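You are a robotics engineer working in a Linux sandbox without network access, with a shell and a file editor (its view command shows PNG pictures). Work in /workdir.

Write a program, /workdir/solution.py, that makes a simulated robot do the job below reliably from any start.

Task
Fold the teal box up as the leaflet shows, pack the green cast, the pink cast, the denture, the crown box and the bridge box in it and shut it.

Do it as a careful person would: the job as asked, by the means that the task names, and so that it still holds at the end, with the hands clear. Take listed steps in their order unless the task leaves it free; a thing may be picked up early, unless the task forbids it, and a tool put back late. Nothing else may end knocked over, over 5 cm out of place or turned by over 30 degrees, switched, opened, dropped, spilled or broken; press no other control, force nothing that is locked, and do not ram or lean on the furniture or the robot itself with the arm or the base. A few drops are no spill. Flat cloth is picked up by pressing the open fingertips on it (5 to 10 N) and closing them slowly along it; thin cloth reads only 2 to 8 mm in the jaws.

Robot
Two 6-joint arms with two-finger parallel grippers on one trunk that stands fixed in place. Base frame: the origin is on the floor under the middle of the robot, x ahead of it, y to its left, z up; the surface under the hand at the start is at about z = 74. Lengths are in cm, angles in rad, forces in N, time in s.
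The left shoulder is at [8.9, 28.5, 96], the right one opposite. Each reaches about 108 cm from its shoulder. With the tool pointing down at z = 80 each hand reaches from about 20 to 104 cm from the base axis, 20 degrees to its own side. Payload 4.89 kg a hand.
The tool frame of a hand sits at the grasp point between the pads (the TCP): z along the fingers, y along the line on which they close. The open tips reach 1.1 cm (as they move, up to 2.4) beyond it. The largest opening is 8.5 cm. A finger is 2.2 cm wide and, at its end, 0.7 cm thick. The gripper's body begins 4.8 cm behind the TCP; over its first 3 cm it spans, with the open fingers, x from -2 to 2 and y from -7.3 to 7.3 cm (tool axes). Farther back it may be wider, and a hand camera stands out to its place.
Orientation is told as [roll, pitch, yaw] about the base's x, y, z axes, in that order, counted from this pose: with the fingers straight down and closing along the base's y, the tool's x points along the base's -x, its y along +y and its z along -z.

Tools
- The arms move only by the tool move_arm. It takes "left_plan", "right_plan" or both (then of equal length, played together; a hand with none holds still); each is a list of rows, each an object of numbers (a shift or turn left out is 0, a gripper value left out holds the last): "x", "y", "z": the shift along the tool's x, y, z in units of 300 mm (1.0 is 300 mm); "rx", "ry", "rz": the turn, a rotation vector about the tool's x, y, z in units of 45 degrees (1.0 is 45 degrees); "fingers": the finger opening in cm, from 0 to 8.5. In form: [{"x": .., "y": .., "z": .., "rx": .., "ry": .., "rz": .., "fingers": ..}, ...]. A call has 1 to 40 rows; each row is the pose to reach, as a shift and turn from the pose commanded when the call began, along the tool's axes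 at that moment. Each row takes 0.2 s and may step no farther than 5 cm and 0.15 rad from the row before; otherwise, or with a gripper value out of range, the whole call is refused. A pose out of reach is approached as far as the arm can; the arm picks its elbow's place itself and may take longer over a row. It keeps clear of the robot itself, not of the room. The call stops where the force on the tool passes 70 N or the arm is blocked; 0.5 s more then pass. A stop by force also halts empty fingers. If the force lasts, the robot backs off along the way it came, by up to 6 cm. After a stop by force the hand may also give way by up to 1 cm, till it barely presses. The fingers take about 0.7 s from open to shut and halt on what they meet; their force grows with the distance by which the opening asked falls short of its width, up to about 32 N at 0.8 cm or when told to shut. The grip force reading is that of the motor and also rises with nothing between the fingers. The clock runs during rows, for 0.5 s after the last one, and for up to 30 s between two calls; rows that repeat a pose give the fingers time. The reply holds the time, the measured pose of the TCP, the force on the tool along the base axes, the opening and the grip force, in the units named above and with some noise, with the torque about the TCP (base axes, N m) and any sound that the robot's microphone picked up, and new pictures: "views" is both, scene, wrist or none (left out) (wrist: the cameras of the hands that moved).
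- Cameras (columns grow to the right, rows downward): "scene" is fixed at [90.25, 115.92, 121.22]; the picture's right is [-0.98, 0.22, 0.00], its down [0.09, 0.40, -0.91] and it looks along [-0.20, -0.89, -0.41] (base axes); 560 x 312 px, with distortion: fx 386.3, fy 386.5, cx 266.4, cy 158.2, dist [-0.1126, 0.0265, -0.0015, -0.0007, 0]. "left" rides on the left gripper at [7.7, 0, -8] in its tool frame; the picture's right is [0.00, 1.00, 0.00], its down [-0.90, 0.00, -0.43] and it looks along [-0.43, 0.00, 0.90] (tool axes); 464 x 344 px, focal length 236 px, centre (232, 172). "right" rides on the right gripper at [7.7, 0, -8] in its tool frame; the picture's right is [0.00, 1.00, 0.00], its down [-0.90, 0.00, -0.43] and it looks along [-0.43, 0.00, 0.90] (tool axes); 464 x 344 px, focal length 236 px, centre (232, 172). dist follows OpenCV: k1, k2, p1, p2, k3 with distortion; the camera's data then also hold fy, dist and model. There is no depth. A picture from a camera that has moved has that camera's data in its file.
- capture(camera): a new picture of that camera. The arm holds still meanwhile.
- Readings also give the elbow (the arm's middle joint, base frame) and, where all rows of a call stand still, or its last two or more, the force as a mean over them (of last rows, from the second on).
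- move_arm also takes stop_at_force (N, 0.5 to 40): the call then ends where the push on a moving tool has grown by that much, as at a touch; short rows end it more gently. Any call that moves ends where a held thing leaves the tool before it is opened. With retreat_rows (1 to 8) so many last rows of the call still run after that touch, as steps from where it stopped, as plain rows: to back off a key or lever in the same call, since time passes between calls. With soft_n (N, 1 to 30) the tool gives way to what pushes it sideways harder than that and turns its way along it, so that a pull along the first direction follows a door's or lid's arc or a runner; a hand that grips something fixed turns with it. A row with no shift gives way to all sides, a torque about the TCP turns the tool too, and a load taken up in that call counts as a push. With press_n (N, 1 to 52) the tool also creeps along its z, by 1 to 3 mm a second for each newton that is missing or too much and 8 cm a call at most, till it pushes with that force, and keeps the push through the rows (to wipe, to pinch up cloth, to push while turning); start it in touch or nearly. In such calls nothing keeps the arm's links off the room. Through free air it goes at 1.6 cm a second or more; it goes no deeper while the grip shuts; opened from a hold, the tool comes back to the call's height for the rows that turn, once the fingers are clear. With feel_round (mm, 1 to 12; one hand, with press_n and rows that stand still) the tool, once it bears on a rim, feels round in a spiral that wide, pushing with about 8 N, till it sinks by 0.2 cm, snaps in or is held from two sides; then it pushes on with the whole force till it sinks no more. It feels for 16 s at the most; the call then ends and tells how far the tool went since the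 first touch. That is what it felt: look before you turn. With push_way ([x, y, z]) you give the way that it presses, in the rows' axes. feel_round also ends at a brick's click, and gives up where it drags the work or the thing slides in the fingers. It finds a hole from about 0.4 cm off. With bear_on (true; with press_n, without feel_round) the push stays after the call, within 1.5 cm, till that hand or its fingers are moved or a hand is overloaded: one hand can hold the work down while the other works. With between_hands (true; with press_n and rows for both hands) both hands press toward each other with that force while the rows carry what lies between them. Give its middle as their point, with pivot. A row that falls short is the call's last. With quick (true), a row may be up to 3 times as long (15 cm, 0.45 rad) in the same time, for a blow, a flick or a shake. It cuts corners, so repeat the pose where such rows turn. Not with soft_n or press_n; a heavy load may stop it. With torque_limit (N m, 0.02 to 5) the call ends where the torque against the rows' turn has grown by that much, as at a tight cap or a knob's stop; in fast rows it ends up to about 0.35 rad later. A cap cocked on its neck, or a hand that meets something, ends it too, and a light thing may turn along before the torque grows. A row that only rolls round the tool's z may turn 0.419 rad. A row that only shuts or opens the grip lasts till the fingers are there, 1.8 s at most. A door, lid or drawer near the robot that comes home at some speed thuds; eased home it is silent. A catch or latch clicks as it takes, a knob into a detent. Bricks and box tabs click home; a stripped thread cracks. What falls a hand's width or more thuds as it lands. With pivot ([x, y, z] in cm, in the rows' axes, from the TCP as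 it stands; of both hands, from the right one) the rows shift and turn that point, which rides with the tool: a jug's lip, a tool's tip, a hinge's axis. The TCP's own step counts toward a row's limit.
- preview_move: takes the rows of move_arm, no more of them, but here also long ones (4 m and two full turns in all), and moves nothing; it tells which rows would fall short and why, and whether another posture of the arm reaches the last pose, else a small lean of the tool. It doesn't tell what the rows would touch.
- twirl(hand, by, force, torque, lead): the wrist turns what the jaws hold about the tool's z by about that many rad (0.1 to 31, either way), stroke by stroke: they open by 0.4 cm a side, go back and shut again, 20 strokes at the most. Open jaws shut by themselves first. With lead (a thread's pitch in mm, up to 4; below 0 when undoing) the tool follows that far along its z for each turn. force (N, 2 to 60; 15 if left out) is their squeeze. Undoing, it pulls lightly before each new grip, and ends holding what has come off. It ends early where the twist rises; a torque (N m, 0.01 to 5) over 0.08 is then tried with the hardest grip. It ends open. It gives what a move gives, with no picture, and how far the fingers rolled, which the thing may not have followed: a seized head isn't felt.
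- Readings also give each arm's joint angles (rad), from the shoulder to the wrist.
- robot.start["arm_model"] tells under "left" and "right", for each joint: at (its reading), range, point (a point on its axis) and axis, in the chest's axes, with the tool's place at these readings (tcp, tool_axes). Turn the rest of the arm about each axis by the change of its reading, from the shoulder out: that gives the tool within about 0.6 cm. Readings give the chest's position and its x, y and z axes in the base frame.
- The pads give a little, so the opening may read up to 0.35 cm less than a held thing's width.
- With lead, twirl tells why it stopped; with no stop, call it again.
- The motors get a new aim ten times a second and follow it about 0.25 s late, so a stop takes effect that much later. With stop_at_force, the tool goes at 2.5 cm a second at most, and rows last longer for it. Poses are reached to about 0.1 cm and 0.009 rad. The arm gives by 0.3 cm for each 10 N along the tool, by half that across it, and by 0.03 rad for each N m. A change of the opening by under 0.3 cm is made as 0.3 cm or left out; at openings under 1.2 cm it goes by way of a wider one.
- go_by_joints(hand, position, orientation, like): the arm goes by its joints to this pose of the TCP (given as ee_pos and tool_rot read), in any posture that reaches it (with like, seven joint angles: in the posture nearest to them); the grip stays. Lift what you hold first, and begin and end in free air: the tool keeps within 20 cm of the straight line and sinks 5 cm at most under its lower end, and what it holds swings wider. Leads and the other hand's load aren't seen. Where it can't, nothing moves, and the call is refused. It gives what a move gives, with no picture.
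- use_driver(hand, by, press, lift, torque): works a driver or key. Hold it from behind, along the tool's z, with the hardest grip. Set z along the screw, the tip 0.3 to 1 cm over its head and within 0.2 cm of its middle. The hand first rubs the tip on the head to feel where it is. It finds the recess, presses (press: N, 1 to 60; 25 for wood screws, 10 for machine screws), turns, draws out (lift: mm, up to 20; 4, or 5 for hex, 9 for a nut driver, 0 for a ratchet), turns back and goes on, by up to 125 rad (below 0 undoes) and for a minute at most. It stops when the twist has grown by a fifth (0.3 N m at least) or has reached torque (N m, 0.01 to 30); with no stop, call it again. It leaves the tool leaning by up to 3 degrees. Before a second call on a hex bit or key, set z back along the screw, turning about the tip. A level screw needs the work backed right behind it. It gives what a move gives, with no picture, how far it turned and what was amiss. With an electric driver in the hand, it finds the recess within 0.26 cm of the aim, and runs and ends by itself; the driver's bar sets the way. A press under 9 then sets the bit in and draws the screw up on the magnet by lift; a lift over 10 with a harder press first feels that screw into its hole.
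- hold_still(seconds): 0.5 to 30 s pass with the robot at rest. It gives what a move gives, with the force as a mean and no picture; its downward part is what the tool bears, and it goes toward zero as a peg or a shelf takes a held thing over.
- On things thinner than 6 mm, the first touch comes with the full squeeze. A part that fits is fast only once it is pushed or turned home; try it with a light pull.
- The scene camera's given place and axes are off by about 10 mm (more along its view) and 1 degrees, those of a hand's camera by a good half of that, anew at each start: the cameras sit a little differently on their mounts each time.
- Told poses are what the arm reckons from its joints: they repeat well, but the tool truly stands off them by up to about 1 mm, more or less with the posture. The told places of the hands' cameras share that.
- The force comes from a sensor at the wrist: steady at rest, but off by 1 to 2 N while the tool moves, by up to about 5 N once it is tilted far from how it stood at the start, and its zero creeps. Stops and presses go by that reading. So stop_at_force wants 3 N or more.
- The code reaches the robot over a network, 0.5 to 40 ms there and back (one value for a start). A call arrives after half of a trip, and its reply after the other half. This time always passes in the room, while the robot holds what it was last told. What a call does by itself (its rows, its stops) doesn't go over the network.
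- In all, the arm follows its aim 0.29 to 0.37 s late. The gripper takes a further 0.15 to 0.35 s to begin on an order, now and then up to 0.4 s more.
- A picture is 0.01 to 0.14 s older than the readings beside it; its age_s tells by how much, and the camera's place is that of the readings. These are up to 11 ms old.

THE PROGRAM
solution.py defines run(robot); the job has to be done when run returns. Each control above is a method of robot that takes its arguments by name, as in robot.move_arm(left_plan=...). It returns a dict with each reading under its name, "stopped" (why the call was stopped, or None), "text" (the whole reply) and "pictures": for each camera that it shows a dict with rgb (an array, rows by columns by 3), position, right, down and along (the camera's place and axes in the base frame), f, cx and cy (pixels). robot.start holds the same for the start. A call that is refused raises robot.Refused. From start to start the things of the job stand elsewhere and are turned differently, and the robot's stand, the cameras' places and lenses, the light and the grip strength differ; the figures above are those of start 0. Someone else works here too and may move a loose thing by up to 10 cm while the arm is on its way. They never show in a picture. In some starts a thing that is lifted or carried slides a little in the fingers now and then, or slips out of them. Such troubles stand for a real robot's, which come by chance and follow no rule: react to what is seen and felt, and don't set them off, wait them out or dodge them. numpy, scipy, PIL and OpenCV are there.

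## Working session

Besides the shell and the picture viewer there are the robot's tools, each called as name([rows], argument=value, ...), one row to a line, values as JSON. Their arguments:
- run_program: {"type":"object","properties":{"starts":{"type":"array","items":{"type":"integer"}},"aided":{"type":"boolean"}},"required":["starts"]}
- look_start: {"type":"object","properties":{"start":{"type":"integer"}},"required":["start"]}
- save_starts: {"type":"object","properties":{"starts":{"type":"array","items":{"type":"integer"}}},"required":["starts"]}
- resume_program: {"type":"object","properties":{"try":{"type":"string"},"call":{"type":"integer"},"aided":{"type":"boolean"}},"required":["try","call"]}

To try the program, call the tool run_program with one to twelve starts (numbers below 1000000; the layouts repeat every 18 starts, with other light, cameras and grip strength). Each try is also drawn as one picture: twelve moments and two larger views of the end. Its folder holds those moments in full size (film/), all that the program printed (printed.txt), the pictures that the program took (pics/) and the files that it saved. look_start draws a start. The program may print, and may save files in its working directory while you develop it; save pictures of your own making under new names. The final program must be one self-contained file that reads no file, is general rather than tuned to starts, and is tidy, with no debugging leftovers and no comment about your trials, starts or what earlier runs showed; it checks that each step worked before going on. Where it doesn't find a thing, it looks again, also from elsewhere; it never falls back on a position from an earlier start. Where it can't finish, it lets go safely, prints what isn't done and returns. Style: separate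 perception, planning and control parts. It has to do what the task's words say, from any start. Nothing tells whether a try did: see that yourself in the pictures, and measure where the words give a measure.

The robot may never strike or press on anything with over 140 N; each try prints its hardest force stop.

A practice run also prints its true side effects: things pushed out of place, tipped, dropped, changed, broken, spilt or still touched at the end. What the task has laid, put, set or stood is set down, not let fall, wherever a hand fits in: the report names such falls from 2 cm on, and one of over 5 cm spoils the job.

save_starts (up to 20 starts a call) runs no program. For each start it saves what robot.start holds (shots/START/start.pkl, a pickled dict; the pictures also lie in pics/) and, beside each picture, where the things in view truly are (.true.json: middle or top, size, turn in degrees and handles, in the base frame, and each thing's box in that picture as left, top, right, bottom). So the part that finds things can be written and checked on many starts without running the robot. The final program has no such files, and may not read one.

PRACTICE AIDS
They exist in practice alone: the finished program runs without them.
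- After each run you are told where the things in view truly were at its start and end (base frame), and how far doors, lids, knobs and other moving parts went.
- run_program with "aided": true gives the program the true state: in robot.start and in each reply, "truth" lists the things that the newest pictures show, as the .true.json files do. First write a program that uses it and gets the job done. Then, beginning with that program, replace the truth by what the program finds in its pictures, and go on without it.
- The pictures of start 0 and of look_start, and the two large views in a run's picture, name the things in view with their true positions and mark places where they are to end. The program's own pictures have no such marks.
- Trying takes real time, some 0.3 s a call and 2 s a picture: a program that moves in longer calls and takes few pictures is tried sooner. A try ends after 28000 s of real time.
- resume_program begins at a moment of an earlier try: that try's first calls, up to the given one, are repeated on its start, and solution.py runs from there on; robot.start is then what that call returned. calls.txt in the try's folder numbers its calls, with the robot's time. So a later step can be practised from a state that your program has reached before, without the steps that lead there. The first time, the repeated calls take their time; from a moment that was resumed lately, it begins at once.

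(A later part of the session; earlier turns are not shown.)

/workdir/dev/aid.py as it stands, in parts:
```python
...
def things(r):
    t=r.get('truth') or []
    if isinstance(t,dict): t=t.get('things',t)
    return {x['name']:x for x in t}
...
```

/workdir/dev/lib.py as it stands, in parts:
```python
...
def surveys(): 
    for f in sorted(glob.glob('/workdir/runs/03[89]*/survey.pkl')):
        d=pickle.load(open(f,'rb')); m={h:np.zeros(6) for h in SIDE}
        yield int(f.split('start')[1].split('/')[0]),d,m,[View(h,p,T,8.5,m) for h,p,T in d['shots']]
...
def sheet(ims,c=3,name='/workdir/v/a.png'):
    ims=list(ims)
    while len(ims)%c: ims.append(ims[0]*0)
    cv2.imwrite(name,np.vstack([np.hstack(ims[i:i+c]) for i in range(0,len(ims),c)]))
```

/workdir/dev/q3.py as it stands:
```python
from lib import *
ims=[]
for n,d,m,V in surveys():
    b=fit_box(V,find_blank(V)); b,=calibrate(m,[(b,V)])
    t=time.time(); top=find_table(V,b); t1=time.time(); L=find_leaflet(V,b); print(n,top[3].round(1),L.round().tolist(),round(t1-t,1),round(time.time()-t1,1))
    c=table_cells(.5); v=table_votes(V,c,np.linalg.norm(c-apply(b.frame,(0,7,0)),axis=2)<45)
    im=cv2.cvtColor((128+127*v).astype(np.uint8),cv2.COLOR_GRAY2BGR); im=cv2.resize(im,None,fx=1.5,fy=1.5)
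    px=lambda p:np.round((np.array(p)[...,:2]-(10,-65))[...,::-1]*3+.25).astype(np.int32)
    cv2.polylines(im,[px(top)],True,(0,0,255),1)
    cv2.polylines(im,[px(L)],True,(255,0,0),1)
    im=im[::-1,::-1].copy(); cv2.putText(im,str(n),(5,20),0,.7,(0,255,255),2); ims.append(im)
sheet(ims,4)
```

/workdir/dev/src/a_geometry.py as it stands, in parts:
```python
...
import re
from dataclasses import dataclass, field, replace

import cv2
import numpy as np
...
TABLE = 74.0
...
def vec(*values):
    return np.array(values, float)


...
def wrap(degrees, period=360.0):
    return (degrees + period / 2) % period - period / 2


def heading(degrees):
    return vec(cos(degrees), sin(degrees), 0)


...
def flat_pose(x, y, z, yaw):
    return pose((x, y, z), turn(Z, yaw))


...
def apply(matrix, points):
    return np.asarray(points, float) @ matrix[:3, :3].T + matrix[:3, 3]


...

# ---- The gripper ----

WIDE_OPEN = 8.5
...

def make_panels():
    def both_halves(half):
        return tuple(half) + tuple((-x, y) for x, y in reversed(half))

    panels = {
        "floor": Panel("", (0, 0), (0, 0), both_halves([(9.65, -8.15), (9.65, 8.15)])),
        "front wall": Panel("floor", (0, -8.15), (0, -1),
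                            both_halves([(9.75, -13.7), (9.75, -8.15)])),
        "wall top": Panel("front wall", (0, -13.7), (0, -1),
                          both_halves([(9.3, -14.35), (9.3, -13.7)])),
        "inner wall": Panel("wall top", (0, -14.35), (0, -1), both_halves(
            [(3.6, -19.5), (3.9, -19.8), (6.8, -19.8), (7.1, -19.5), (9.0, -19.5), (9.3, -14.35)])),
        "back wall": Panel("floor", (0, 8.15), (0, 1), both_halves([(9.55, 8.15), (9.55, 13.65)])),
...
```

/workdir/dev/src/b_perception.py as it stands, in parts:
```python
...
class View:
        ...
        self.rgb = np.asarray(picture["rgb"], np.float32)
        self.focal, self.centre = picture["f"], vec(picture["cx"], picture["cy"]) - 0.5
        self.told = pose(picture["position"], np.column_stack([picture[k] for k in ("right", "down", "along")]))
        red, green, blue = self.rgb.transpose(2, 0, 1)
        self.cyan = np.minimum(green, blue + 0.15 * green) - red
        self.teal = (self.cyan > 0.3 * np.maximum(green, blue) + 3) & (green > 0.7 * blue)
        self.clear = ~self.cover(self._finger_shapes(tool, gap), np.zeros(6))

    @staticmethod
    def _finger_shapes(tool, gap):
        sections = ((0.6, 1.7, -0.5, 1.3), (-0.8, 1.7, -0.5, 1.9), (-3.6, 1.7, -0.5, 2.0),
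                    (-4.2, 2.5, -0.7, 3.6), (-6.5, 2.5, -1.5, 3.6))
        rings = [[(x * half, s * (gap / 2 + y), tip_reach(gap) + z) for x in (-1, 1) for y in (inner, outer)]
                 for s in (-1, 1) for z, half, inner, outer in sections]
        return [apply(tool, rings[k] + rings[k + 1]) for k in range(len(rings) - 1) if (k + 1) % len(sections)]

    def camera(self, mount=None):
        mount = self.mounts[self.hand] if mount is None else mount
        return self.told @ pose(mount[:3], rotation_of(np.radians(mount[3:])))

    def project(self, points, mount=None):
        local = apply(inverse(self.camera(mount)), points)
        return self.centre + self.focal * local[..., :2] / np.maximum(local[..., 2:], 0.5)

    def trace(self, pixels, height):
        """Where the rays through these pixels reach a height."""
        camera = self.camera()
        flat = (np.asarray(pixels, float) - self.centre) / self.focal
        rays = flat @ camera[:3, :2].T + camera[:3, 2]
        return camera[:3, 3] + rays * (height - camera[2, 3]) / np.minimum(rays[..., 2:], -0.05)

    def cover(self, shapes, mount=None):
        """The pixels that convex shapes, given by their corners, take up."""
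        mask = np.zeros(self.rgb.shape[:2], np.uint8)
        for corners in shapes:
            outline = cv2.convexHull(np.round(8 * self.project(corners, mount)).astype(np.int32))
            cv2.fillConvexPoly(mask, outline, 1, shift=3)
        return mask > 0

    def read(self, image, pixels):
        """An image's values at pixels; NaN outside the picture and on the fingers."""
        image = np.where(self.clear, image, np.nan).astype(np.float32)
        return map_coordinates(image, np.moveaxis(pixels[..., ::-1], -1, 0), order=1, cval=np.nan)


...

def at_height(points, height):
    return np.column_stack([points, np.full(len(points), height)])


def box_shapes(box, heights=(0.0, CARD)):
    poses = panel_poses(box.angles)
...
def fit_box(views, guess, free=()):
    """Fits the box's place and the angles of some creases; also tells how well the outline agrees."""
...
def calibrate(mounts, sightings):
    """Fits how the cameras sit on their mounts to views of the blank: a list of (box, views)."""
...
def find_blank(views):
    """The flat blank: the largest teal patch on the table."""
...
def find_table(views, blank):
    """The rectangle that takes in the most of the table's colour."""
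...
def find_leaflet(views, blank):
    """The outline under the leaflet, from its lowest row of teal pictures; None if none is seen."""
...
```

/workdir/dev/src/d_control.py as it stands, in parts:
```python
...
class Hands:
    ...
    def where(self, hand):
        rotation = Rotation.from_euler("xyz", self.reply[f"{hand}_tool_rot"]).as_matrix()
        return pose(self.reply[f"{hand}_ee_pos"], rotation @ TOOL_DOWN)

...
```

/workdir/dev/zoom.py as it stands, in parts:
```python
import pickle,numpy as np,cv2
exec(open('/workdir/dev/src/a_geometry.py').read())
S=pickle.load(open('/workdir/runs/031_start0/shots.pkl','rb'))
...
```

View /workdir/start0/pics/000_scene.png

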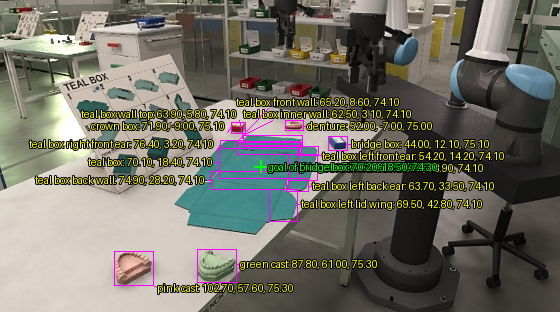

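```bash
cd /workdir && ls runs | tr '\n' ' '; ls v | head -50; ls runs/037_start0 runs/037_start0/film; cat runs/037_start0/printed.txt | cut -c1-230
```

```text
002_start0 003_start0 004_start0 005_start0 006_start0 007_start0 008_start0 009_start0 010_start0 011_start0 012_start0 013_start0 014_start0 015_start0 016_start0 017_start0 018_start0 019_start0 020_start0 021_start0 022_start0 023_start0 024_start0 025_start0 026_start0 027_start0 028_start0 029_start0 030_start0 031_start0 032_start0 033_start0 034_start0 035_start0 036_start0 037_start0 038_start18 038_start20 039_start37 039_start39 039_start42 039_start43 039_start46 039_start47 039_start51 039_start52 a.png
b.png
m0.png
m1.png
s0.png
runs/037_start0:
calls.txt
film
film.png
pics
printed.txt
solution.py

runs/037_start0/film:
00_493s.png
01_495s.png
02_495s.png
03_517s.png
04_537s.png
05_537s.png
06_571s.png
07_571s.png
08_572s.png
09_588s.png
10_588s.png
11_588s.png
[260] start t=495 box 0.00,0.00,0.0 z74.1 tl0 | LS=90 RS=90 LBE=86 RBE=86 FW=90 WT=94 IW=85 FLAP=53 LW=51
[263] held t=504 box -0.02,0.08,0.0 z74.1 tl0 |r [ 2.05 -7.78  5.81] F[ 1.9 -1.6 10.5] M[-13.  19.   8.] g0.00 | BW=38 FLAP=53
[264] behind t=505 box -0.00,0.10,-0.1 z74.1 tl0 |l [-3.52 26.41  8.33] F[ 0.9  0.7 -1.6] M[-18.  10. -11.] g4.00 | LID=-0 LW=51 RW=50 FLAP=53
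[265] sweep0 t=508 box -0.00,0.10,-0.1 z74.1 tl0 |l [-3.44 17.15 17.31] F[ 0.2 -0.1 -0.2] M[10. 10. -3.] g4.00 | LID=3 LW=51 RW=50 FLAP=53
[266] sweep5 t=510 box -0.00,0.10,-0.1 z74.2 tl0 |l [-3.45  5.82 19.23] F[-0.3  0.3  0.2] M[19.  3. -1.] g4.00 | LID=15 LW=51 RW=50 FLAP=53
[267] sweep10 t=512 box -0.00,0.10,-0.1 z74.1 tl0 |l [-3.39  0.67 17.14] F[ 0.4 -0.4  1.1] M[27.  7.  0.] g4.00 | LID=38 LW=51 RW=50 FLAP=53
[268] top t=515 box -0.00,0.10,-0.1 z74.1 tl0 |l [-3.4   0.63 17.16] F[ 0.  -0.7  1.3] M[26.  3.  0.] g4.00 |r [ 2.04 -7.77  5.79] F[ 2.5 -1.3 12.5] M[-13.  28.  11.] g0.00 | LID=38 LW=51 RW=50 FLAP=53
[269] back t=516 box -0.00,0.10,-0.1 z74.1 tl0 |l [-3.38  3.96 18.76] F[-0.3 -1.4  1.2] M[27. -0.  0.] g4.00 |r [ 2.04 -7.77  5.79] F[ 2.3 -1.5 12.5] M[-14.  26.  12.] g0.00 | LID=28 LW=51 RW=50 FLAP=53
[271] swept t=517 box -0.00,0.11,-0.1 z74.1 tl0 | LS=90 RS=90 FW=90 WT=94 IW=85 LID=28 FLAP=53 LW=51 RW=50
[272] hookR t=522 box -0.01,-0.03,0.1 z74.1 tl0 |l [-3.44  3.88 18.72] F[-0.1 -1.6  0.8] M[24.  2.  2.] g4.00 |r [ 8.46  4.19 15.04] F[-1.8  0.4 -0.3] M[ -3. -23.   5.] g6.40 | BW=87 LID=28 LW=51 RW=50 FLAP=53
[273] hookL t=525 box -0.02,-0.03,0.1 z74.1 tl0 |l [-8.31  4.09 15.07] F[-0.5  0.2 -1. ] M[ 0. -9.  2.] g6.40 |r [ 8.49  4.18 15.04] F[-2.2 -0.2 -0.1] M[ -4. -29.   8.] g6.40 | BW=87 LID=27 LW=51 RW=50 FLAP=53
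[274] squeeze 60 t=528 box -0.07,-0.10,0.1 z74.1 tl0 |l [-8.31  3.74 15.  ] F[-0.7 -0.3 -0.5] M[ 7. -6. -1.] g5.93 |r [ 8.26  3.79 14.88] F[-2.2  0.1 -0.4] M[ -7. -28.   8.] g5.80 | BW=88 LID=27 LW=55 RW=54 FLAP=53
[275] squeeze 80 t=529 box -0.21,-0.24,-0.1 z74.1 tl0 |l [-7.96  3.51 14.91] F[-3.2 -0.9 -0.4] M[ 8. -8.  0.] g5.36 |r [ 7.96  3.59 14.84] F[-0.4  0.5  0.1] M[ -1. -30.  14.] g5.36 | BW=87 LID=28 LW=78 RW=70 FLAP=53
[276] squeeze 100 t=531 box -0.27,-0.29,-0.0 z74.1 tl0 |l [-7.63  3.47 14.88] F[-4.6 -0.7  0.2] M[ 5. -9. -4.] g4.63 |r [ 7.63  3.49 14.72] F[ 1.7  0.4 -0.3] M[ -4. -32.  16.] g4.68 | BW=86 LID=28 LW=99 RW=88 FLAP=53
[277] lid 36 t=532 box -0.29,-0.28,-0.1 z74.1 tl0 |l [-7.66  1.81 13.8 ] F[-5.5 -1.4  0.9] M[15. -8. -1.] g4.63 |r [ 7.61  1.83 13.69] F[1.9 0.3 1. ] M[ -8. -21.   7.] g4.68 | BW=87 LID=38 LW=100 RW=88 FLAP=53
[278] lid 48 t=533 box -0.27,-0.24,-0.2 z74.1 tl0 |l [-7.65  0.26 12.31] F[-5.3 -2.6  2.6] M[12.  1.  1.] g4.63 |r [ 7.61  0.29 12.25] F[2.1 0.1 1.5] M[-10. -18.   3.] g4.68 | LID=48 LW=100 RW=88 FLAP=53
[279] lid 58 t=534 box -0.30,-0.11,-0.5 z74.1 tl0 |l [-7.65 -0.77 10.81] F[-6.1 -1.8  1.5] M[16. -6. -2.] g4.63 |r [ 7.58 -0.78 10.76] F[2.8 0.9 2.1] M[-11. -14.   2.] g4.63 | LID=56 LW=100 RW=88 FLAP=53
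[280] lid 68 t=536 box -0.28,-0.08,-0.6 z74.1 tl0 |l [-7.69 -1.49  9.17] F[-5.8 -1.9  1.7] M[11. -5. -5.] g4.63 |r [ 7.59 -1.52  9.1 ] F[2.8 1.3 2.7] M[-16.  -6.   5.] g4.63 | LID=66 LW=99 RW=88 FLAP=53
[281] L off t=537 box -0.40,-0.13,-0.7 z74.1 tl0 |l [-10.13  -3.61  14.51] F[-2.3 -2.3  1.6] M[ 21. -15.   0.] g5.64 |r [ 7.52 -1.51  9.07] F[0.9 0.7 1.3] M[-14.  -6.  -2.] g4.63 | LID=66 LW=88 RW=88 FLAP=53
[282] in t=537 box -0.40,-0.13,-0.7 z74.1 tl0 | RS=90 RBE=90 FW=90 WT=94 IW=85 LID=66 FLAP=53 LW=88 RW=88
[284] L back t=543 box 0.00,0.02,-0.1 z74.1 tl0 |l [-3.    6.96  5.2 ] F[ 0.7  2.2 -2.8] M[-50.   5. -15.] g4.84 |r [ 7.94 -1.28  9.08] F[0.2 0.7 1.6] M[-13.  -1.  -3.] g4.63 | BW=90 LID=66 LW=88 RW=88 FLAP=53
[285] R off t=545 box -0.01,-0.00,-0.1 z74.1 tl0 |l [-3.    6.96  5.19] F[ 0.5  1.9 -2.6] M[-45.   3. -14.] g4.84 |r [10.11 -3.6  14.43] F[0.5 0.3 0.8] M[-12.   5.  -1.] g5.64 | BW=90 LID=66 LW=88 RW=88 FLAP=53
[286] R flap t=549 box -0.01,-0.01,-0.2 z74.1 tl0 |l [-3.02  6.97  5.18] F[ 0.6  1.9 -3. ] M[-51.   5. -18.] g4.84 |r [ 1.05 -4.17 12.41] F[-1.2 -0.   0. ] M[ -3. -17.   2.] g6.11 | BW=90 LID=66 LW=88 RW=88 FLAP=53
[287] squeeze 60 t=550 box -0.01,-0.01,0.1 z74.1 tl0 |l [-3.    6.97  5.18] F[ 0.6  1.7 -3.1] M[-51.   5. -16.] g4.84 |r [ 0.99 -4.52 10.96] F[-0.5  0.2  0.4] M[-4. -6. -1.] g5.85 | BW=90 LID=66 LW=88 FLAP=53
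[288] squeeze 80 t=552 box 0.02,0.19,0.3 z74.1 tl0 |l [-3.01  7.    5.2 ] F[ 0.5  2.8 -2.8] M[-48.   7. -19.] g4.84 |r [ 1.03 -4.34 10.66] F[ 0.5 -2.1  2.4] M[-10.  -3.  -1.] g5.15 | BW=90 LID=66 LW=88 FLAP=68
[289] squeeze 100 t=553 box 0.04,0.19,0.1 z74.1 tl0 |l [-3.01  7.11  5.23] F[ 0.2  5.7 -3.6] M[-37.   7. -18.] g4.89 |r [ 1.02 -4.07 10.48] F[ 1.7 -3.7  2.8] M[-17.  -0.   2.] g4.52 | BW=88 LID=68 LW=88 FLAP=85
[290] squeeze 110 t=554 box 0.03,0.20,0.2 z74.1 tl0 |l [-3.01  7.15  5.23] F[ 0.   6.4 -4. ] M[-37.   4. -16.] g4.91 |r [ 1.01 -3.96 10.4 ] F[ 2.3 -4.3  2.7] M[-22.   9.   2.] g4.21 | BW=87 LID=69 LW=88 FLAP=93
[291] lid 72 t=556 box 0.02,0.17,0.2 z74.1 tl0 |l [-3.03  7.16  5.23] F[-0.1  6.8 -3.9] M[-35.   8. -18.] g4.91 |r [ 1.   -4.38  8.96] F[ 2.  -3.3  3.2] M[-22.   9.   1.] g4.21 | BW=86 LID=77 LW=88 FLAP=93
[292] lid 78 t=557 box 0.01,0.17,0.1 z74.1 tl0 |l [-3.03  7.14  5.23] F[-0.1  6.  -3.7] M[-36.   8. -18.] g4.91 |r [ 0.98 -4.65  7.59] F[ 1.8 -3.7  3.5] M[-26.  22.   5.] g4.21 | BW=87 LID=82 LW=88 FLAP=95
[293] flat t=559 box 0.05,-0.04,0.4 z74.1 tl0 |l [-3.07  7.    5.21] F[ 0.9  2.1 -3.1] M[-52.   7. -20.] g4.84 |r [ 0.98 -5.77  8.98] F[-1.2 -0.3 -0.1] M[  0. -14.   0.] g6.19 | BW=87 LID=82 LW=88 FLAP=93
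[294] lid 83 t=561 box 0.04,-0.04,0.5 z74.1 tl0 |l [-3.06  6.98  5.2 ] F[ 0.9  1.9 -3.1] M[-51.   7. -20.] g4.84 |r [ 1.   -5.93  7.83] F[0.1 0.4 3.1] M[ 9. -6. -2.] g6.24 | BW=87 LID=84 LW=88 FLAP=92
[295] lid 87 t=562 box 0.04,-0.05,0.5 z74.1 tl0 |l [-3.06  6.97  5.21] F[ 1.1  2.  -3.1] M[-52.   7. -21.] g4.84 |r [ 1.01 -6.03  6.85] F[-0.4 -0.4  3.2] M[ 5. -6.  0.] g6.24 | BW=87 LID=88 LW=88 FLAP=91
[296] lid 90 t=563 box 0.04,-0.04,0.5 z74.1 tl0 |l [-3.07  6.99  5.21] F[ 0.9  2.  -3.2] M[-54.   7. -19.] g4.84 |r [ 1.   -6.11  6.04] F[-0.7 -0.6  2. ] M[ 5. -6. -1.] g6.19 | BW=88 LID=91 LW=88 FLAP=88
[298] wait t=571 box 0.03,-0.05,0.5 z74.1 tl0 |r [ 1.   -6.09  6.03] F[-0.2 -0.5  1.7] M[ 6. -3.  0.] g6.19 | LID=91 LW=88 RW=88 FLAP=88
[300] end t=572 box 0.04,-0.04,0.5 z74.1 tl0 | LBE=90 FW=90 WT=94 IW=85 BW=88 LID=91 FLAP=88 LW=88 RW=88
[302] end t=588 box 0.04,-0.04,0.5 z74.1 tl0 | LBE=90 FW=90 WT=94 IW=85 BW=88 LID=91 FLAP=88 LW=88 RW=88
{'left side': 89.9, 'right side': 89.9, 'left back ear': 89.5, 'right back ear': 89.5, 'front wall': 89.5, 'wall top': 94.3, 'inner wall': 85.0, 'flap': 88.3, 'left wing': 88.1, 'back wall': 87.6, 'lid': 91.3, 'right wing': 88.1}
```

```bash
cd /workdir && cat > dev/q4.py <<'E'
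from lib import *
import json
ims=[]
for n in range(18):
    T={}
    for f in glob.glob(f'/workdir/shots/{n}/**/*.true.json',recursive=True)+glob.glob(f'/workdir/shots/{n}/*.true.json'):
        d=json.load(open(f)); d=d.get('things',d) if isinstance(d,dict) else d
        for t in d: T[t['name']]=t
    o=f'{n:2d} '
    for k in('teal box','green cast','pink cast','denture','crown box','bridge box'):
        o+=f"{k[:2]}({T[k]['centre'][0]:.0f},{T[k]['centre'][1]:.0f},{T[k]['yaw']:.0f}) " if k in T else f'{k[:2]}(-) '
    print(o,[k for k in T if 'teal' not in k and k not in('green cast','pink cast','denture','crown box','bridge box')])
E
cd dev && python3 q4.py; python3 q3.py
```

```text
 0 te(70,18,-26) gr(88,61,139) pi(103,58,34) de(52,-7,-132) cr(72,-9,-21) br(44,12,-93)  []
 1 te(72,24,-28) gr(103,62,-176) pi(109,46,178) de(68,-15,-166) cr(49,8,45) br(58,2,114)  []
 2 te(82,36,167) gr(107,48,115) pi(101,66,-6) de(59,1,17) cr(81,-10,133) br(44,4,37)  []
 3 te(79,26,-40) gr(111,46,27) pi(105,57,-163) de(59,-17,34) cr(47,-1,-102) br(52,16,-173)  []
 4 te(72,26,-42) gr(95,56,-20) pi(106,49,177) de(66,-3,-110) cr(50,3,-1) br(48,11,-110)  []
 5 te(75,19,-29) gr(104,55,-34) pi(107,44,-143) de(69,-12,-35) cr(53,10,-156) br(50,-3,-149)  []
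 6 te(83,30,148) gr(112,50,36) pi(107,60,71) de(64,-11,49) cr(45,8,133) br(49,-0,35)  []
 7 te(74,24,-64) gr(98,58,9) pi(105,50,-164) de(50,-5,131) cr(48,13,-121) br(63,-4,-34)  []
 8 te(75,27,-48) gr(98,60,-131) pi(112,46,90) de(54,-12,-65) cr(52,16,149) br(55,0,150)  []
 9 te(70,24,-35) gr(97,60,-35) pi(112,48,89) de(50,0,-6) cr(42,4,147) br(64,-2,-61)  []
10 te(76,34,-15) gr(106,68,134) pi(107,49,-176) de(67,-4,-79) cr(46,9,37) br(53,3,97)  []
11 te(82,23,166) gr(103,56,142) pi(111,40,161) de(56,-3,-20) cr(48,8,-144) br(58,12,37)  []
12 te(76,22,-31) gr(108,61,-25) pi(97,54,-103) de(67,-15,86) cr(56,-1,-161) br(53,11,155)  []
13 te(76,23,-17) gr(106,63,62) pi(99,54,-60) de(56,-14,-77) cr(52,16,-12) br(52,1,165)  []
14 te(77,30,-57) gr(89,60,85) pi(110,60,74) de(69,-5,-116) cr(53,5,60) br(50,-3,165)  []
15 te(74,20,-16) gr(98,57,-37) pi(109,55,64) de(79,-6,153) cr(59,-14,165) br(51,6,32)  []
16 te(65,19,-22) gr(90,58,100) pi(110,57,163) de(63,-9,-154) cr(78,-5,-56) br(41,1,-70)  []
17 te(74,23,-52) gr(109,47,143) pi(104,59,59) de(81,-6,127) cr(60,-2,179) br(44,5,80)  []
18 [21.1  1.4] [[81.0, -1.0], [108.0, 30.0], [122.0, 18.0], [95.0, -13.0]] 0.3 0.1
20 [21.8  0.4] [[85.0, 3.0], [108.0, 37.0], [123.0, 27.0], [100.0, -7.0]] 0.2 0.1
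37 [24.4 -3.2] [[89.0, 7.0], [121.0, 35.0], [132.0, 21.0], [100.0, -7.0]] 0.2 0.1
39 [25.3 -3.1] [[74.0, -10.0], [103.0, 19.0], [116.0, 7.0], [87.0, -23.0]] 0.2 0.1
42 [25.  -2.7] [[90.0, -1.0], [117.0, 30.0], [131.0, 19.0], [104.0, -13.0]] 0.2 0.1
43 [24.6 -3.3] [[91.0, 4.0], [121.0, 33.0], [133.0, 20.0], [103.0, -9.0]] 0.2 0.1
46 [21.7  7.2] [[73.0, 7.0], [103.0, 36.0], [115.0, 23.0], [85.0, -6.0]] 0.2 0.1
47 [25.3 -3.3] [[94.0, 1.0], [118.0, 35.0], [133.0, 25.0], [109.0, -9.0]] 0.2 0.1
51 [25.  -3.6] [[88.0, -2.0], [109.0, 33.0], [124.0, 24.0], [103.0, -11.0]] 0.2 0.1
52 [21.8  0.5] [[86.0, 2.0], [113.0, 33.0], [127.0, 21.0], [100.0, -10.0]] 0.2 0.1
```

View /workdir/runs/037_start0/film.png

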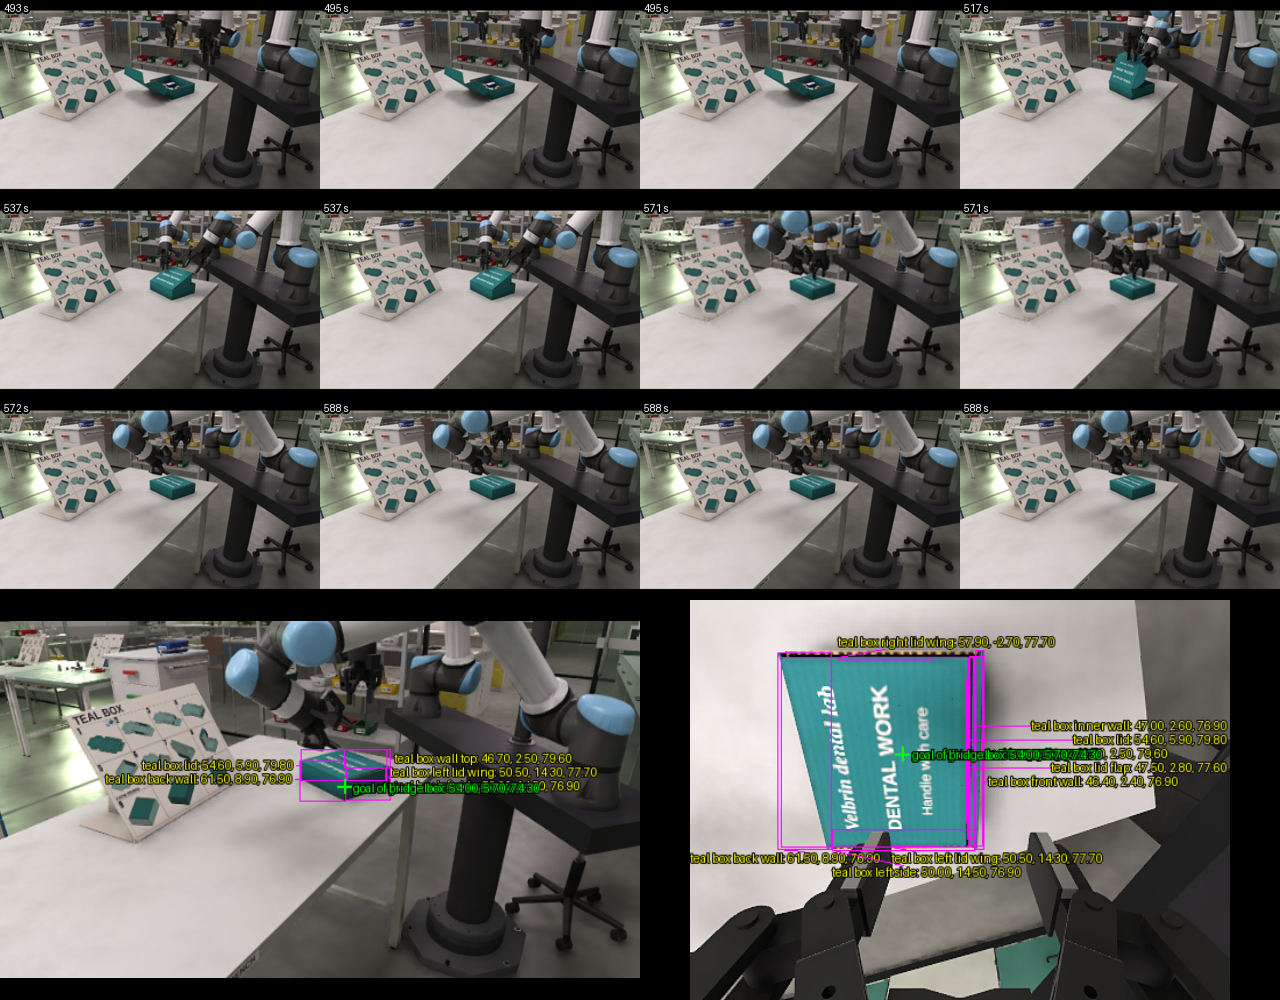

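```bash
cd /workdir/dev && cat > q5.py <<'E'
from lib import *
rows=[]
NAMES=('green cast','pink cast','denture','crown box','bridge box')
for n,d,m,V in surveys():
    row=[]
    for k in NAMES:
        c=vec(*d['truth'][k]['centre']); best=[]
        for v in V:
            p=v.project(c)
            if 30<p[0]<434 and 30<p[1]<314 and v.clear[int(p[1]),int(p[0])]: best.append((np.linalg.norm(v.camera()[:3,3]-c),v,p))
        best.sort(key=lambda b:b[0])
        for b in (best+[None,None])[:2]:
            if b is None: row.append(np.zeros((120,120,3),np.uint8)); continue
            u,w=np.round(b[2]).astype(int); row.append(cv2.resize(b[1].rgb[w-30:w+30,u-30:u+30,::-1].astype(np.uint8),(120,120),interpolation=cv2.INTER_CUBIC))
    rows.append(np.hstack(row))
cv2.imwrite('/workdir/v/a.png',np.vstack(rows))
print(d['truth']['green cast'],d['truth']['crown box'])
d=pickle.load(open('/workdir/runs/031_start0/shots.pkl','rb')); print(type(d),len(d),[type(x) for x in d[0]] if isinstance(d,list) else d.keys())
E
python3 q5.py
```

```text
{'name': 'green cast', 'centre': [90.5, 57.6, 75.3], 'size': [6.6, 5.8, 2.6], 'yaw': 100.0, 'tilt': 0, 'foot_top_z': [74.0, 76.6]} {'name': 'crown box', 'centre': [78.0, -5.4, 75.1], 'size': [4.2, 4.2, 2.2], 'yaw': -56.0, 'tilt': 0, 'foot_top_z': [74.0, 76.2]}
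<class 'list'> 5 [<class 'str'>, <class 'dict'>, <class 'numpy.ndarray'>, <class 'list'>]
```

View /workdir/v/a.png

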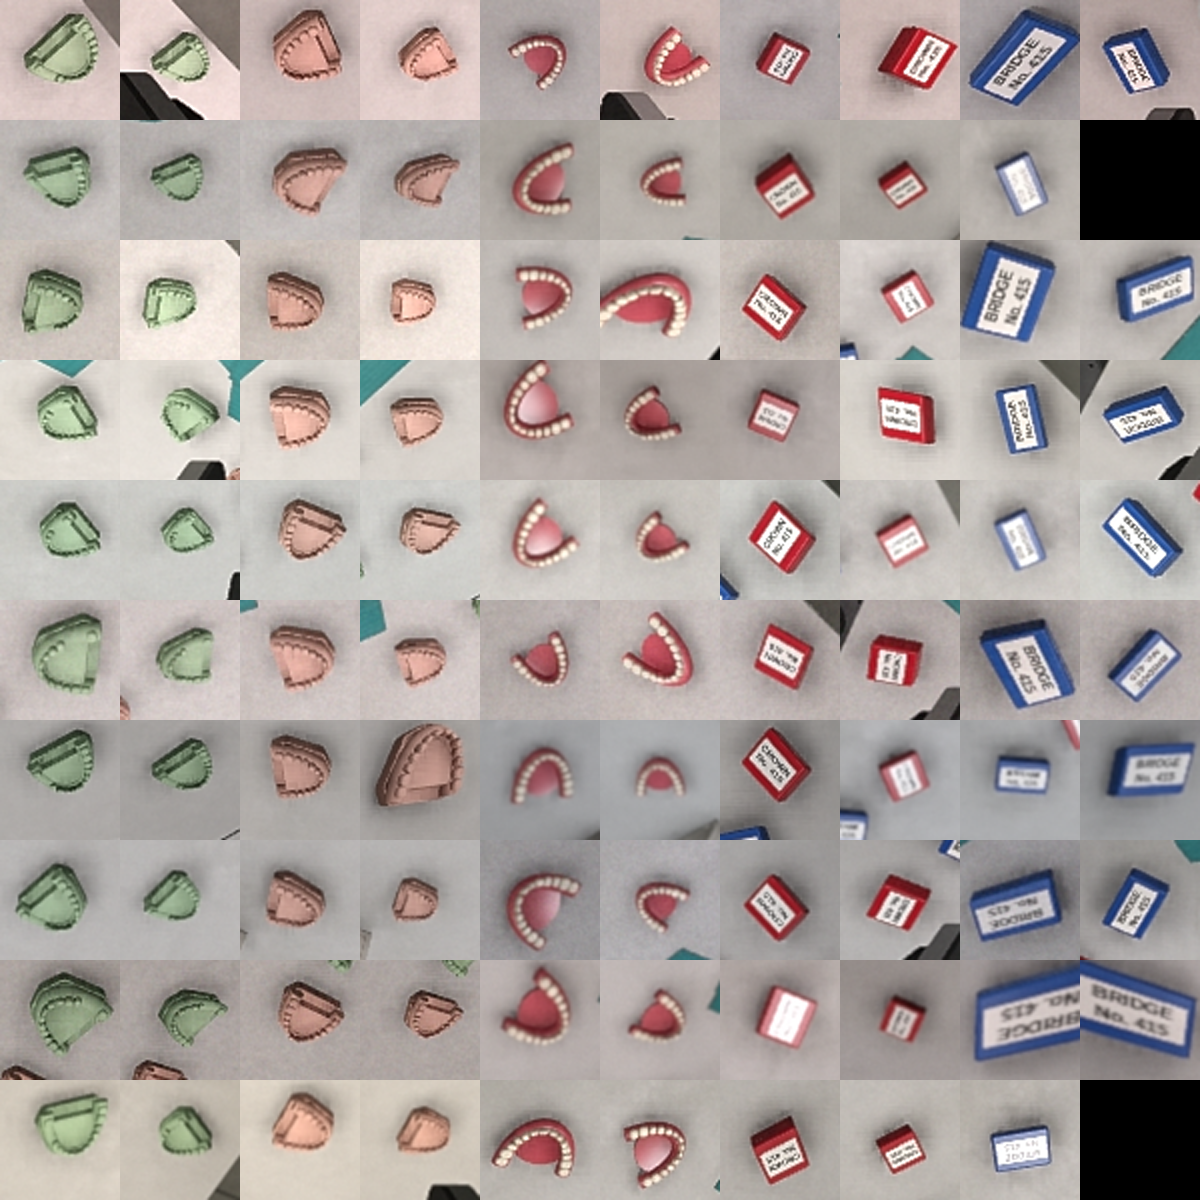

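```bash
cd /workdir/dev && cat t10.py && cat > q6.py <<'E'
from lib import *
d=pickle.load(open('/workdir/runs/031_start0/shots.pkl','rb'))
ims=[]
for name,pic,tool,tr in d:
    print(name,tool[:3,3],pic['position'],[ (t['centre'],t['yaw']) for t in tr if t['name']==name])
    ims.append(pic['rgb'][:,:,::-1])
sheet(ims,3)
NAMES=('green cast','pink cast','denture','crown box','bridge box')
for k in NAMES:
  o=[]
  for n,d,m,V in surveys():
    c=vec(*d['truth'][k]['centre'])
    for v in V:
        p=v.project(c)
        if 30<p[0]<434 and 30<p[1]<314 and v.clear[int(p[1]),int(p[0])]:
            u,w=np.round(p).astype(int); r=int(236*5.5/np.linalg.norm(v.camera()[:3,3]-c)); a=v.rgb[max(0,w-r):w+r,max(0,u-r):u+r].reshape(-1,3)
            t=np.median(a,0); L=np.log((a+8)/(t+8)); rg=L[:,0]-L[:,1]; yb=L[:,1]-L[:,2]; s=np.hypot(rg,yb); top=s>np.percentile(s,90)
            o.append((np.median(s[top]),np.degrees(np.arctan2(np.median(yb[top]),np.median(rg[top])))%360,np.median(L[top].mean(1)),np.median(s)))
  o=np.array(o); print(k,len(o)); print(np.percentile(o,(0,10,50,90,100),axis=0).T)
E
python3 q6.py
```

```text
def run(robot):
    robot=Counted(robot,208); H=Hands(robot)
    def now(h,name):
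        r=robot.capture(camera=h); return things(r)[name]
    def probe(h,name,axis,off,heights,width):
        for z in heights:
            t=now(h,name); F=flat_pose(*t['centre'][:2],74,t['yaw'])
            cam=180+wrap(t['yaw']+axis+90-180,180)
            g=tips_at(apply(F,(0,off,z)),tool_axes(heading(cam)),width)
            H.move(h,[(shifted(g,4*Z),8.5),(g,8.5)]); H.move(h,[(None,width-1.5)]*5,free=False); a=H.opening(h); f=H.reply[h+'_grasp_force']
            H.move(h,[(shifted(g,1*Z),None)]*3,free=False); t2=things(H.reply).get(name); w=H.force(h)[2]
            H.move(h,[(g,None)]*2+[(g,8.5)]*3+[(shifted(g,4*Z),8.5)],free=False)
            print(name,axis,off,z,'gap',a,'F',f,'lifted',t2 and (np.round(apply(inverse(F),t2['centre']),1),t2['yaw']-t['yaw'],t2['tilt']),'w',w)
    H.move('left',[(pose((50,30,100),tool_axes(-X)),8.5),(pose((85,58,100),tool_axes(-X)),8.5)])
    probe('left','green cast',90,0,(.4,.8,1.2,1.6),5.8)
    probe('left','green cast',0,1.2,(.5,1.0,1.4,1.8),6.4)
    H.move('right',[(shifted(H.aim['right'],10*Z),8.5),(pose((58,-24,102),tool_axes(-X)),8.5)])
    probe('right','denture',0,1.2,(.4,.8,1.2),6.2)
    probe('right','denture',90,-.3,(.3,.7),5.0)
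right [ 58.01 -24.05 101.94] [ 50.37 -24.09 110.  ] []
right [ 55.97 -28.07  87.97] [ 48.34 -28.1   96.04] []
left [84.88 58.03 99.93] [ 77.15  58.11 107.95] []
left [87.71 61.09 85.03] [79.95 61.14 93.03] []
left [95.97 57.61 85.02] [85.92 57.63 89.87] []
green cast 53
[[  0.2    0.23   0.26   0.29   0.66]
 [118.42 125.22 127.31 129.98 185.21]
 [ -0.87  -0.81  -0.63  -0.53  -0.47]
 [  0.01   0.02   0.04   0.08   0.11]]
pink cast 54
[[  0.2    0.22   0.25   0.28   0.74]
 [ 15.75  18.86  21.32  25.46 184.99]
 [ -0.79  -0.68  -0.56  -0.42  -0.38]
 [  0.01   0.03   0.04   0.07   0.11]]
denture 39
[[  0.39   0.51   0.7    0.83   0.87]
 [346.77 348.86 351.57 354.33 354.81]
 [ -0.89  -0.69  -0.56  -0.45  -0.38]
 [  0.01   0.01   0.02   0.04   0.08]]
crown box 32
[[  0.32   0.43   0.97   1.34   1.46]
 [349.8  350.98 353.48 355.83 357.29]
 [ -1.34  -1.11  -0.84  -0.34  -0.15]
 [  0.01   0.01   0.02   0.02   0.04]]
bridge box 33
[[  0.19   0.3    0.61   0.74   0.77]
 [227.84 228.6  233.32 248.3  251.74]
 [ -1.01  -0.81  -0.63  -0.4   -0.17]
 [  0.01   0.01   0.02   0.03   0.04]]
```

View /workdir/v/a.png

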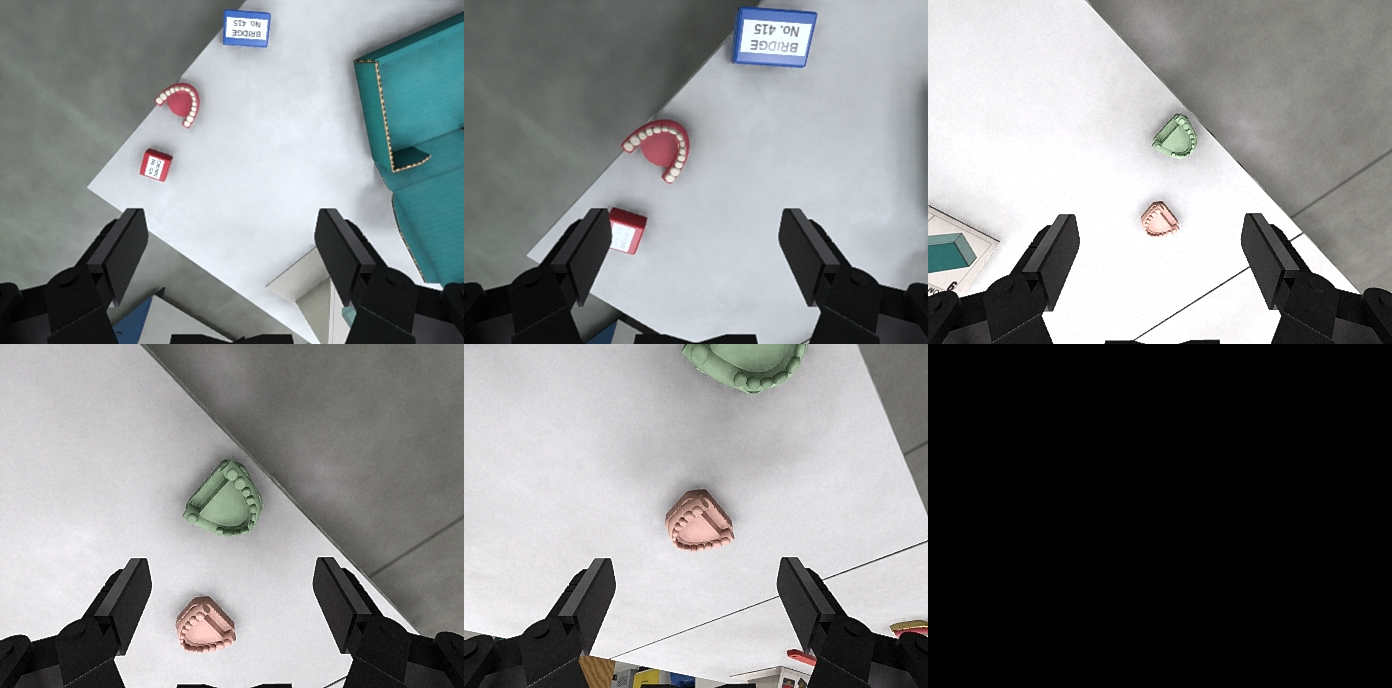

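```bash
cd /workdir/dev && python3 - <<'E'
import re
a=open('src/a_geometry.py').read()
a=a.replace('''def make_panels():
    def both_halves(half):
        return tuple(half) + tuple((-x, y) for x, y in reversed(half))

''','''def make_panels():
''')
a=a.replace('''# ---- The gripper ----
''','''def both_halves(half):
    """An outline that is symmetric about the y axis, from its right half."""
    return tuple(half) + tuple((-x, y) for x, y in reversed(half))


def at_height(points, height):
    return np.column_stack([points, np.full(len(points), height)])


# ---- The gripper ----
''')
a+='''

# ---- The things to pack ----

@dataclass(frozen=True)
class Grip:
    """How a thing is held: the direction of closing and the fingertips' place, in its own frame."""
    across: float
    offset: float
    width: float
    height: float


@dataclass(frozen=True)
class Kind:
    """A thing's colour, its corners in its own frame, its grip and its place in the box."""
    hue: float
    corners: np.ndarray
    symmetry: float
    grip: Grip
    place: tuple


def solid(*layers):
    return np.vstack([at_height(both_halves(half), z) for heights, half in layers for z in heights])


CAST = solid(((0.0, 1.0), [(2.5, 2.9), (3.3, 1.7), (2.3, -1.5), (0.0, -2.9)]),
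             ((1.9,), [(3.05, 2.6), (3.05, 1.5), (2.2, -1.3), (0.8, -2.5)]),
             ((2.5,), [(2.7, 2.3), (2.7, 1.2), (2.0, -1.1), (0.7, -2.2)]))
DENTURE = solid(((0.2, 1.1), [(3.15, 2.75), (3.1, 1.2), (2.6, -0.7), (1.8, -2.0), (0.7, -2.75)]))
KINDS = {
    "green cast": Kind(125, CAST, 360, Grip(90, 0.0, 5.0, 1.35), (-0.7, 4.1, 107)),
    "pink cast": Kind(27, CAST, 360, Grip(90, 0.0, 5.0, 1.35), (4.7, 2.6, -31)),
    "denture": Kind(-12, DENTURE, 360, Grip(0, 1.2, 6.25, 0.9), (-2.5, -3.4, 178)),
    "crown box": Kind(-12, solid(((0.0, 2.2), [(2.1, 2.1), (2.1, -2.1)])), 90,
                      Grip(0, 0.0, 4.2, 1.1), (-6.3, 1.6, 90)),
    "bridge box": Kind(238, solid(((0.0, 2.2), [(2.9, 1.9), (2.9, -1.9)])), 180,
                       Grip(90, 0.0, 3.8, 1.1), (4.4, -3.3, -89)),
}


@dataclass(frozen=True)
class Thing:
    """Where a thing stands, and by how much its outline differed from the pictures."""
    name: str
    x: float
    y: float
    z: float
    yaw: float
    misfit: float = 0.0

    @property
    def frame(self):
        return flat_pose(self.x, self.y, self.z, self.yaw)

    @property
    def place(self):
        return vec(self.x, self.y, self.z)

    @property
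    def corners(self):
        return apply(self.frame, KINDS[self.name].corners)
'''
open('src/a_geometry.py','w').write(a)
b=open('src/b_perception.py').read()
b=b.replace('''def at_height(points, height):
    return np.column_stack([points, np.full(len(points), height)])


''','')
b=b.replace('''    @staticmethod
    def _finger_shapes''','''    @cached_property
    def tint(self):
        """Each pixel's colour against the table's white, as a complex number: its angle is the hue."""
        smooth = cv2.GaussianBlur(self.rgb, (0, 0), 0.8)
        red, green, blue = np.log(smooth + 8).transpose(2, 0, 1)
        tint, light = (red - green) + 1j * (green - blue), smooth.max(axis=2)
        white = tint[self.clear & ~self.teal & (light < 250) & (light > 0.7 * np.percentile(light, 90))]
        if len(white) > 1500:
            tint -= np.median(white.real) + 1j * np.median(white.imag)
        return np.where(smooth.min(axis=2) < 240, tint, 0)

    @staticmethod
    def _finger_shapes''')
b+='''

# ---- The things to pack ----

COMPASS = np.array([heading(direction)[:2] for direction in range(0, 360, 10)])


@dataclass(frozen=True)
class Blob:
    """A coloured patch, traced down to a level: how far it reaches in each direction (NaN: hidden)."""
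    eye: np.ndarray
    middle: np.ndarray
    extent: np.ndarray


def find_blobs(view, hue, level, others=()):
    """The patches of a hue that have about the size of the things, leaving out known other things."""
    hidden = ~view.clear | view.cover([thing.corners for thing in others])
    coloured = (np.abs(view.tint) > 0.11) & (np.abs(wrap(np.angle(view.tint, deg=True) - hue)) < 24) & ~hidden
    coloured = cv2.morphologyEx(coloured.astype(np.uint8), cv2.MORPH_CLOSE, np.ones((3, 3), np.uint8))
    doubtful = binary_dilation(hidden, iterations=3, border_value=1)
    blobs = []
    for contour in cv2.findContours(coloured, cv2.RETR_EXTERNAL, cv2.CHAIN_APPROX_NONE)[0]:
        pixels = contour[:, 0]
        if len(pixels) < 40:
            continue
        points = view.trace(pixels, level)[:, :2]
        reach = points @ COMPASS.T
        column, row = pixels[reach.argmax(axis=0)].T
        extent = reach.max(axis=0)
        widths = extent + np.roll(extent, len(COMPASS) // 2)
        if widths.min() > 2 and widths.max() < 13 and doubtful[row, column].mean() < 0.45:
            blobs.append(Blob(view.camera()[:3, 3], (points.min(axis=0) + points.max(axis=0)) / 2,
                              np.where(doubtful[row, column], np.nan, extent)))
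    return blobs


def fit_thing(name, blobs, level):
    """The place and turn at which a thing's outline agrees best with its blobs."""
    kind, yaws = KINDS[name], np.arange(0, KINDS[name].symmetry, 1.5)
    turned = (kind.corners[:, :2] @ (1, 1j)) * np.exp(1j * np.radians(yaws))[:, None]
    turned = np.dstack([turned.real, turned.imag])
    seen = np.concatenate([blob.extent for blob in blobs])
    known = np.isfinite(seen)
    terms = np.tile(np.column_stack([COMPASS, np.ones(len(COMPASS))]), (len(blobs), 1))[known]
    places = np.tile(blobs[0].middle, (len(yaws), 1))
    for _ in range(3):
        expected = []
        for blob in blobs:
            scale = (blob.eye[2] - level) / (blob.eye[2] - level - kind.corners[:, 2:])
            cast = blob.eye[:2] + (places[:, None] + turned - blob.eye[:2]) * scale
            expected.append((cast @ COMPASS.T).max(axis=1))
        gaps = (seen - np.hstack(expected))[:, known]
        change = gaps @ np.linalg.pinv(terms).T
        places += change[:, :2]
    misfits = np.hypot((gaps - change @ terms.T).std(axis=1), 0.4 * change[:, 2])
    best = misfits.argmin()
    return Thing(name, *places[best], level, yaws[best], misfits[best])


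def find_things(views, name, level=TABLE, others=()):
    """All sightings of a thing, the most convincing first."""
    hue = KINDS[name].hue
    blobs = [blob for view in views for blob in find_blobs(view, hue, level, others)]
    sightings, groups = [(fit_thing(name, [blob], level), blob) for blob in blobs], []
    for thing, blob in sorted(sightings, key=lambda pair: pair[0].misfit):
        group = next((g for first, g in groups if np.linalg.norm(first.place - thing.place) < 2.5), None)
        if group is None:
            groups.append((thing, [blob]))
        elif thing.misfit < 0.3:
            group.append(blob)
    rivals = [other for other, kind in KINDS.items() if kind.hue == hue]
    best = [min((fit_thing(rival, group, level) for rival in rivals), key=lambda t: t.misfit) for _, group in groups]
    return sorted((thing for thing in best if thing.name == name), key=lambda thing: thing.misfit)
'''
open('src/b_perception.py','w').write(b)
a=open('src/a_geometry.py').read().replace('from dataclasses import dataclass, field, replace\n','from dataclasses import dataclass, field, replace\nfrom functools import cached_property\n')
open('src/a_geometry.py','w').write(a)
E
cat > q7.py <<'E'
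from lib import *
import os
cache='/workdir/dev/mounts.pkl'
C=pickle.load(open(cache,'rb')) if os.path.exists(cache) else {}
for n,d,m,V in surveys():
    if n not in C:
        b=fit_box(V,find_blank(V)); b,=calibrate(m,[(b,V)]); C[n]=(dict(m),(b.x,b.y,b.yaw),find_table(V,b),find_leaflet(V,b)); pickle.dump(C,open(cache,'wb'))
    m.update(C[n][0]); t=time.time(); o=f'{n}'
    for k in KINDS:
        T=d['truth'][k]; F=find_things(V,k); o+=f' |{k[:2]} '
        for f in F[:2]:
            e=f.place[:2]-T['centre'][:2]
            o+=f'({e[0]:.1f},{e[1]:.1f},{wrap(f.yaw-T["yaw"],KINDS[k].symmetry):.0f} m{f.misfit:.2f})' if np.hypot(*e)<3 else f'[{f.x:.0f},{f.y:.0f} m{f.misfit:.2f}]'
    print(o,round(time.time()-t,1))
E
python3 q7.py; python3 -c "
import pickle;print(pickle.load(open('/workdir/shots/0/start.pkl','rb'))['arm_model']['left']['range'])"
```

```text
18 |gr (0.0,0.1,-2 m0.23)[48,61 m1.29] |pi (0.0,-0.0,-1 m0.24)[52,-7 m0.32] |de [142,93 m0.15](-0.1,-0.2,0 m0.17) |cr (0.0,-0.2,-2 m0.19) |br (-0.1,-0.0,0 m0.18) 0.4
20 |gr (0.2,0.1,-1 m0.24)[92,-38 m0.78] |pi (0.0,0.1,-2 m0.27)[59,1 m0.30] |de [135,100 m0.27](-0.0,0.1,1 m0.28) |cr (0.1,0.0,0 m0.24) |br (-0.0,-0.0,-1 m0.15) 0.4
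37 |gr (0.1,0.2,-1 m0.29)[34,55 m0.69] |pi [68,-15 m0.23](0.1,0.2,-2 m0.25) |de (-0.1,-0.1,-0 m0.24)[139,97 m0.30] |cr (0.1,-0.2,-2 m0.12) |br (0.1,-0.1,0 m0.16) 0.4
39 |gr (0.0,-0.1,-2 m0.26) |pi [59,-17 m0.17](-0.0,0.3,-2 m0.25) |de [138,97 m0.21](-0.1,0.1,0 m0.23) |cr (-0.0,-0.1,-2 m0.12) |br (0.0,0.0,0 m0.17) 0.4
42 |gr (0.3,0.3,-2 m0.43)[78,94 m1.25] |pi [64,-12 m0.29][138,96 m0.36] |de (0.0,0.0,0 m0.26)[140,97 m0.31] |cr (0.1,0.0,0 m0.13) |br (0.1,0.0,-0 m0.14) 0.4
43 |gr (-0.1,0.2,-3 m0.31)[101,-81 m0.77] |pi (0.1,0.5,-1 m0.29)[50,-5 m0.32] |de [138,97 m0.27](-0.0,0.2,1 m0.29) |cr (-0.1,0.2,2 m0.18) |br (0.0,0.1,1 m0.19) 0.4
46 |gr (-0.1,0.2,-0 m0.30)[146,-22 m0.49] |pi (-0.2,0.2,0 m0.26)[68,-4 m0.36] |de (-0.2,0.1,1 m0.21)[141,100 m0.23] |cr (-0.1,0.1,-1 m0.12) |br (-0.1,0.1,-1 m0.16)[137,97 m1.35] 0.4
47 |gr (0.1,0.4,0 m0.27)[87,-74 m0.70] |pi [56,-3 m0.18](0.2,0.4,1 m0.24) |de (-0.0,0.1,-1 m0.24)[139,96 m0.28] |cr (0.1,0.1,2 m0.18) |br (0.0,0.0,-1 m0.15) 0.4
51 |gr (-0.2,0.0,-0 m0.27)[93,-38 m1.22] |pi (0.3,0.3,2 m0.36)[138,95 m0.38] |de (-0.1,-0.0,0 m0.25)[139,96 m0.27] |cr (0.0,-0.2,0 m0.17) |br (0.0,-0.0,-0 m0.17) 0.4
52 |gr (0.1,0.3,2 m0.18)[31,55 m0.62] |pi (0.1,0.5,0 m0.22)[63,-9 m0.24] |de [78,-5 m0.21][142,93 m0.25] |cr (0.1,0.2,-1 m0.20) |br (0.0,0.2,-2 m0.13) 0.4
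[[-2.96706, 2.96706], [-1.65806, 1.95477], [0.0, 0.0], [0.03491, 2.86234], [-1.15192, 4.76475], [-2.96706, 2.96706], [-3.05433, 3.05433]]
```

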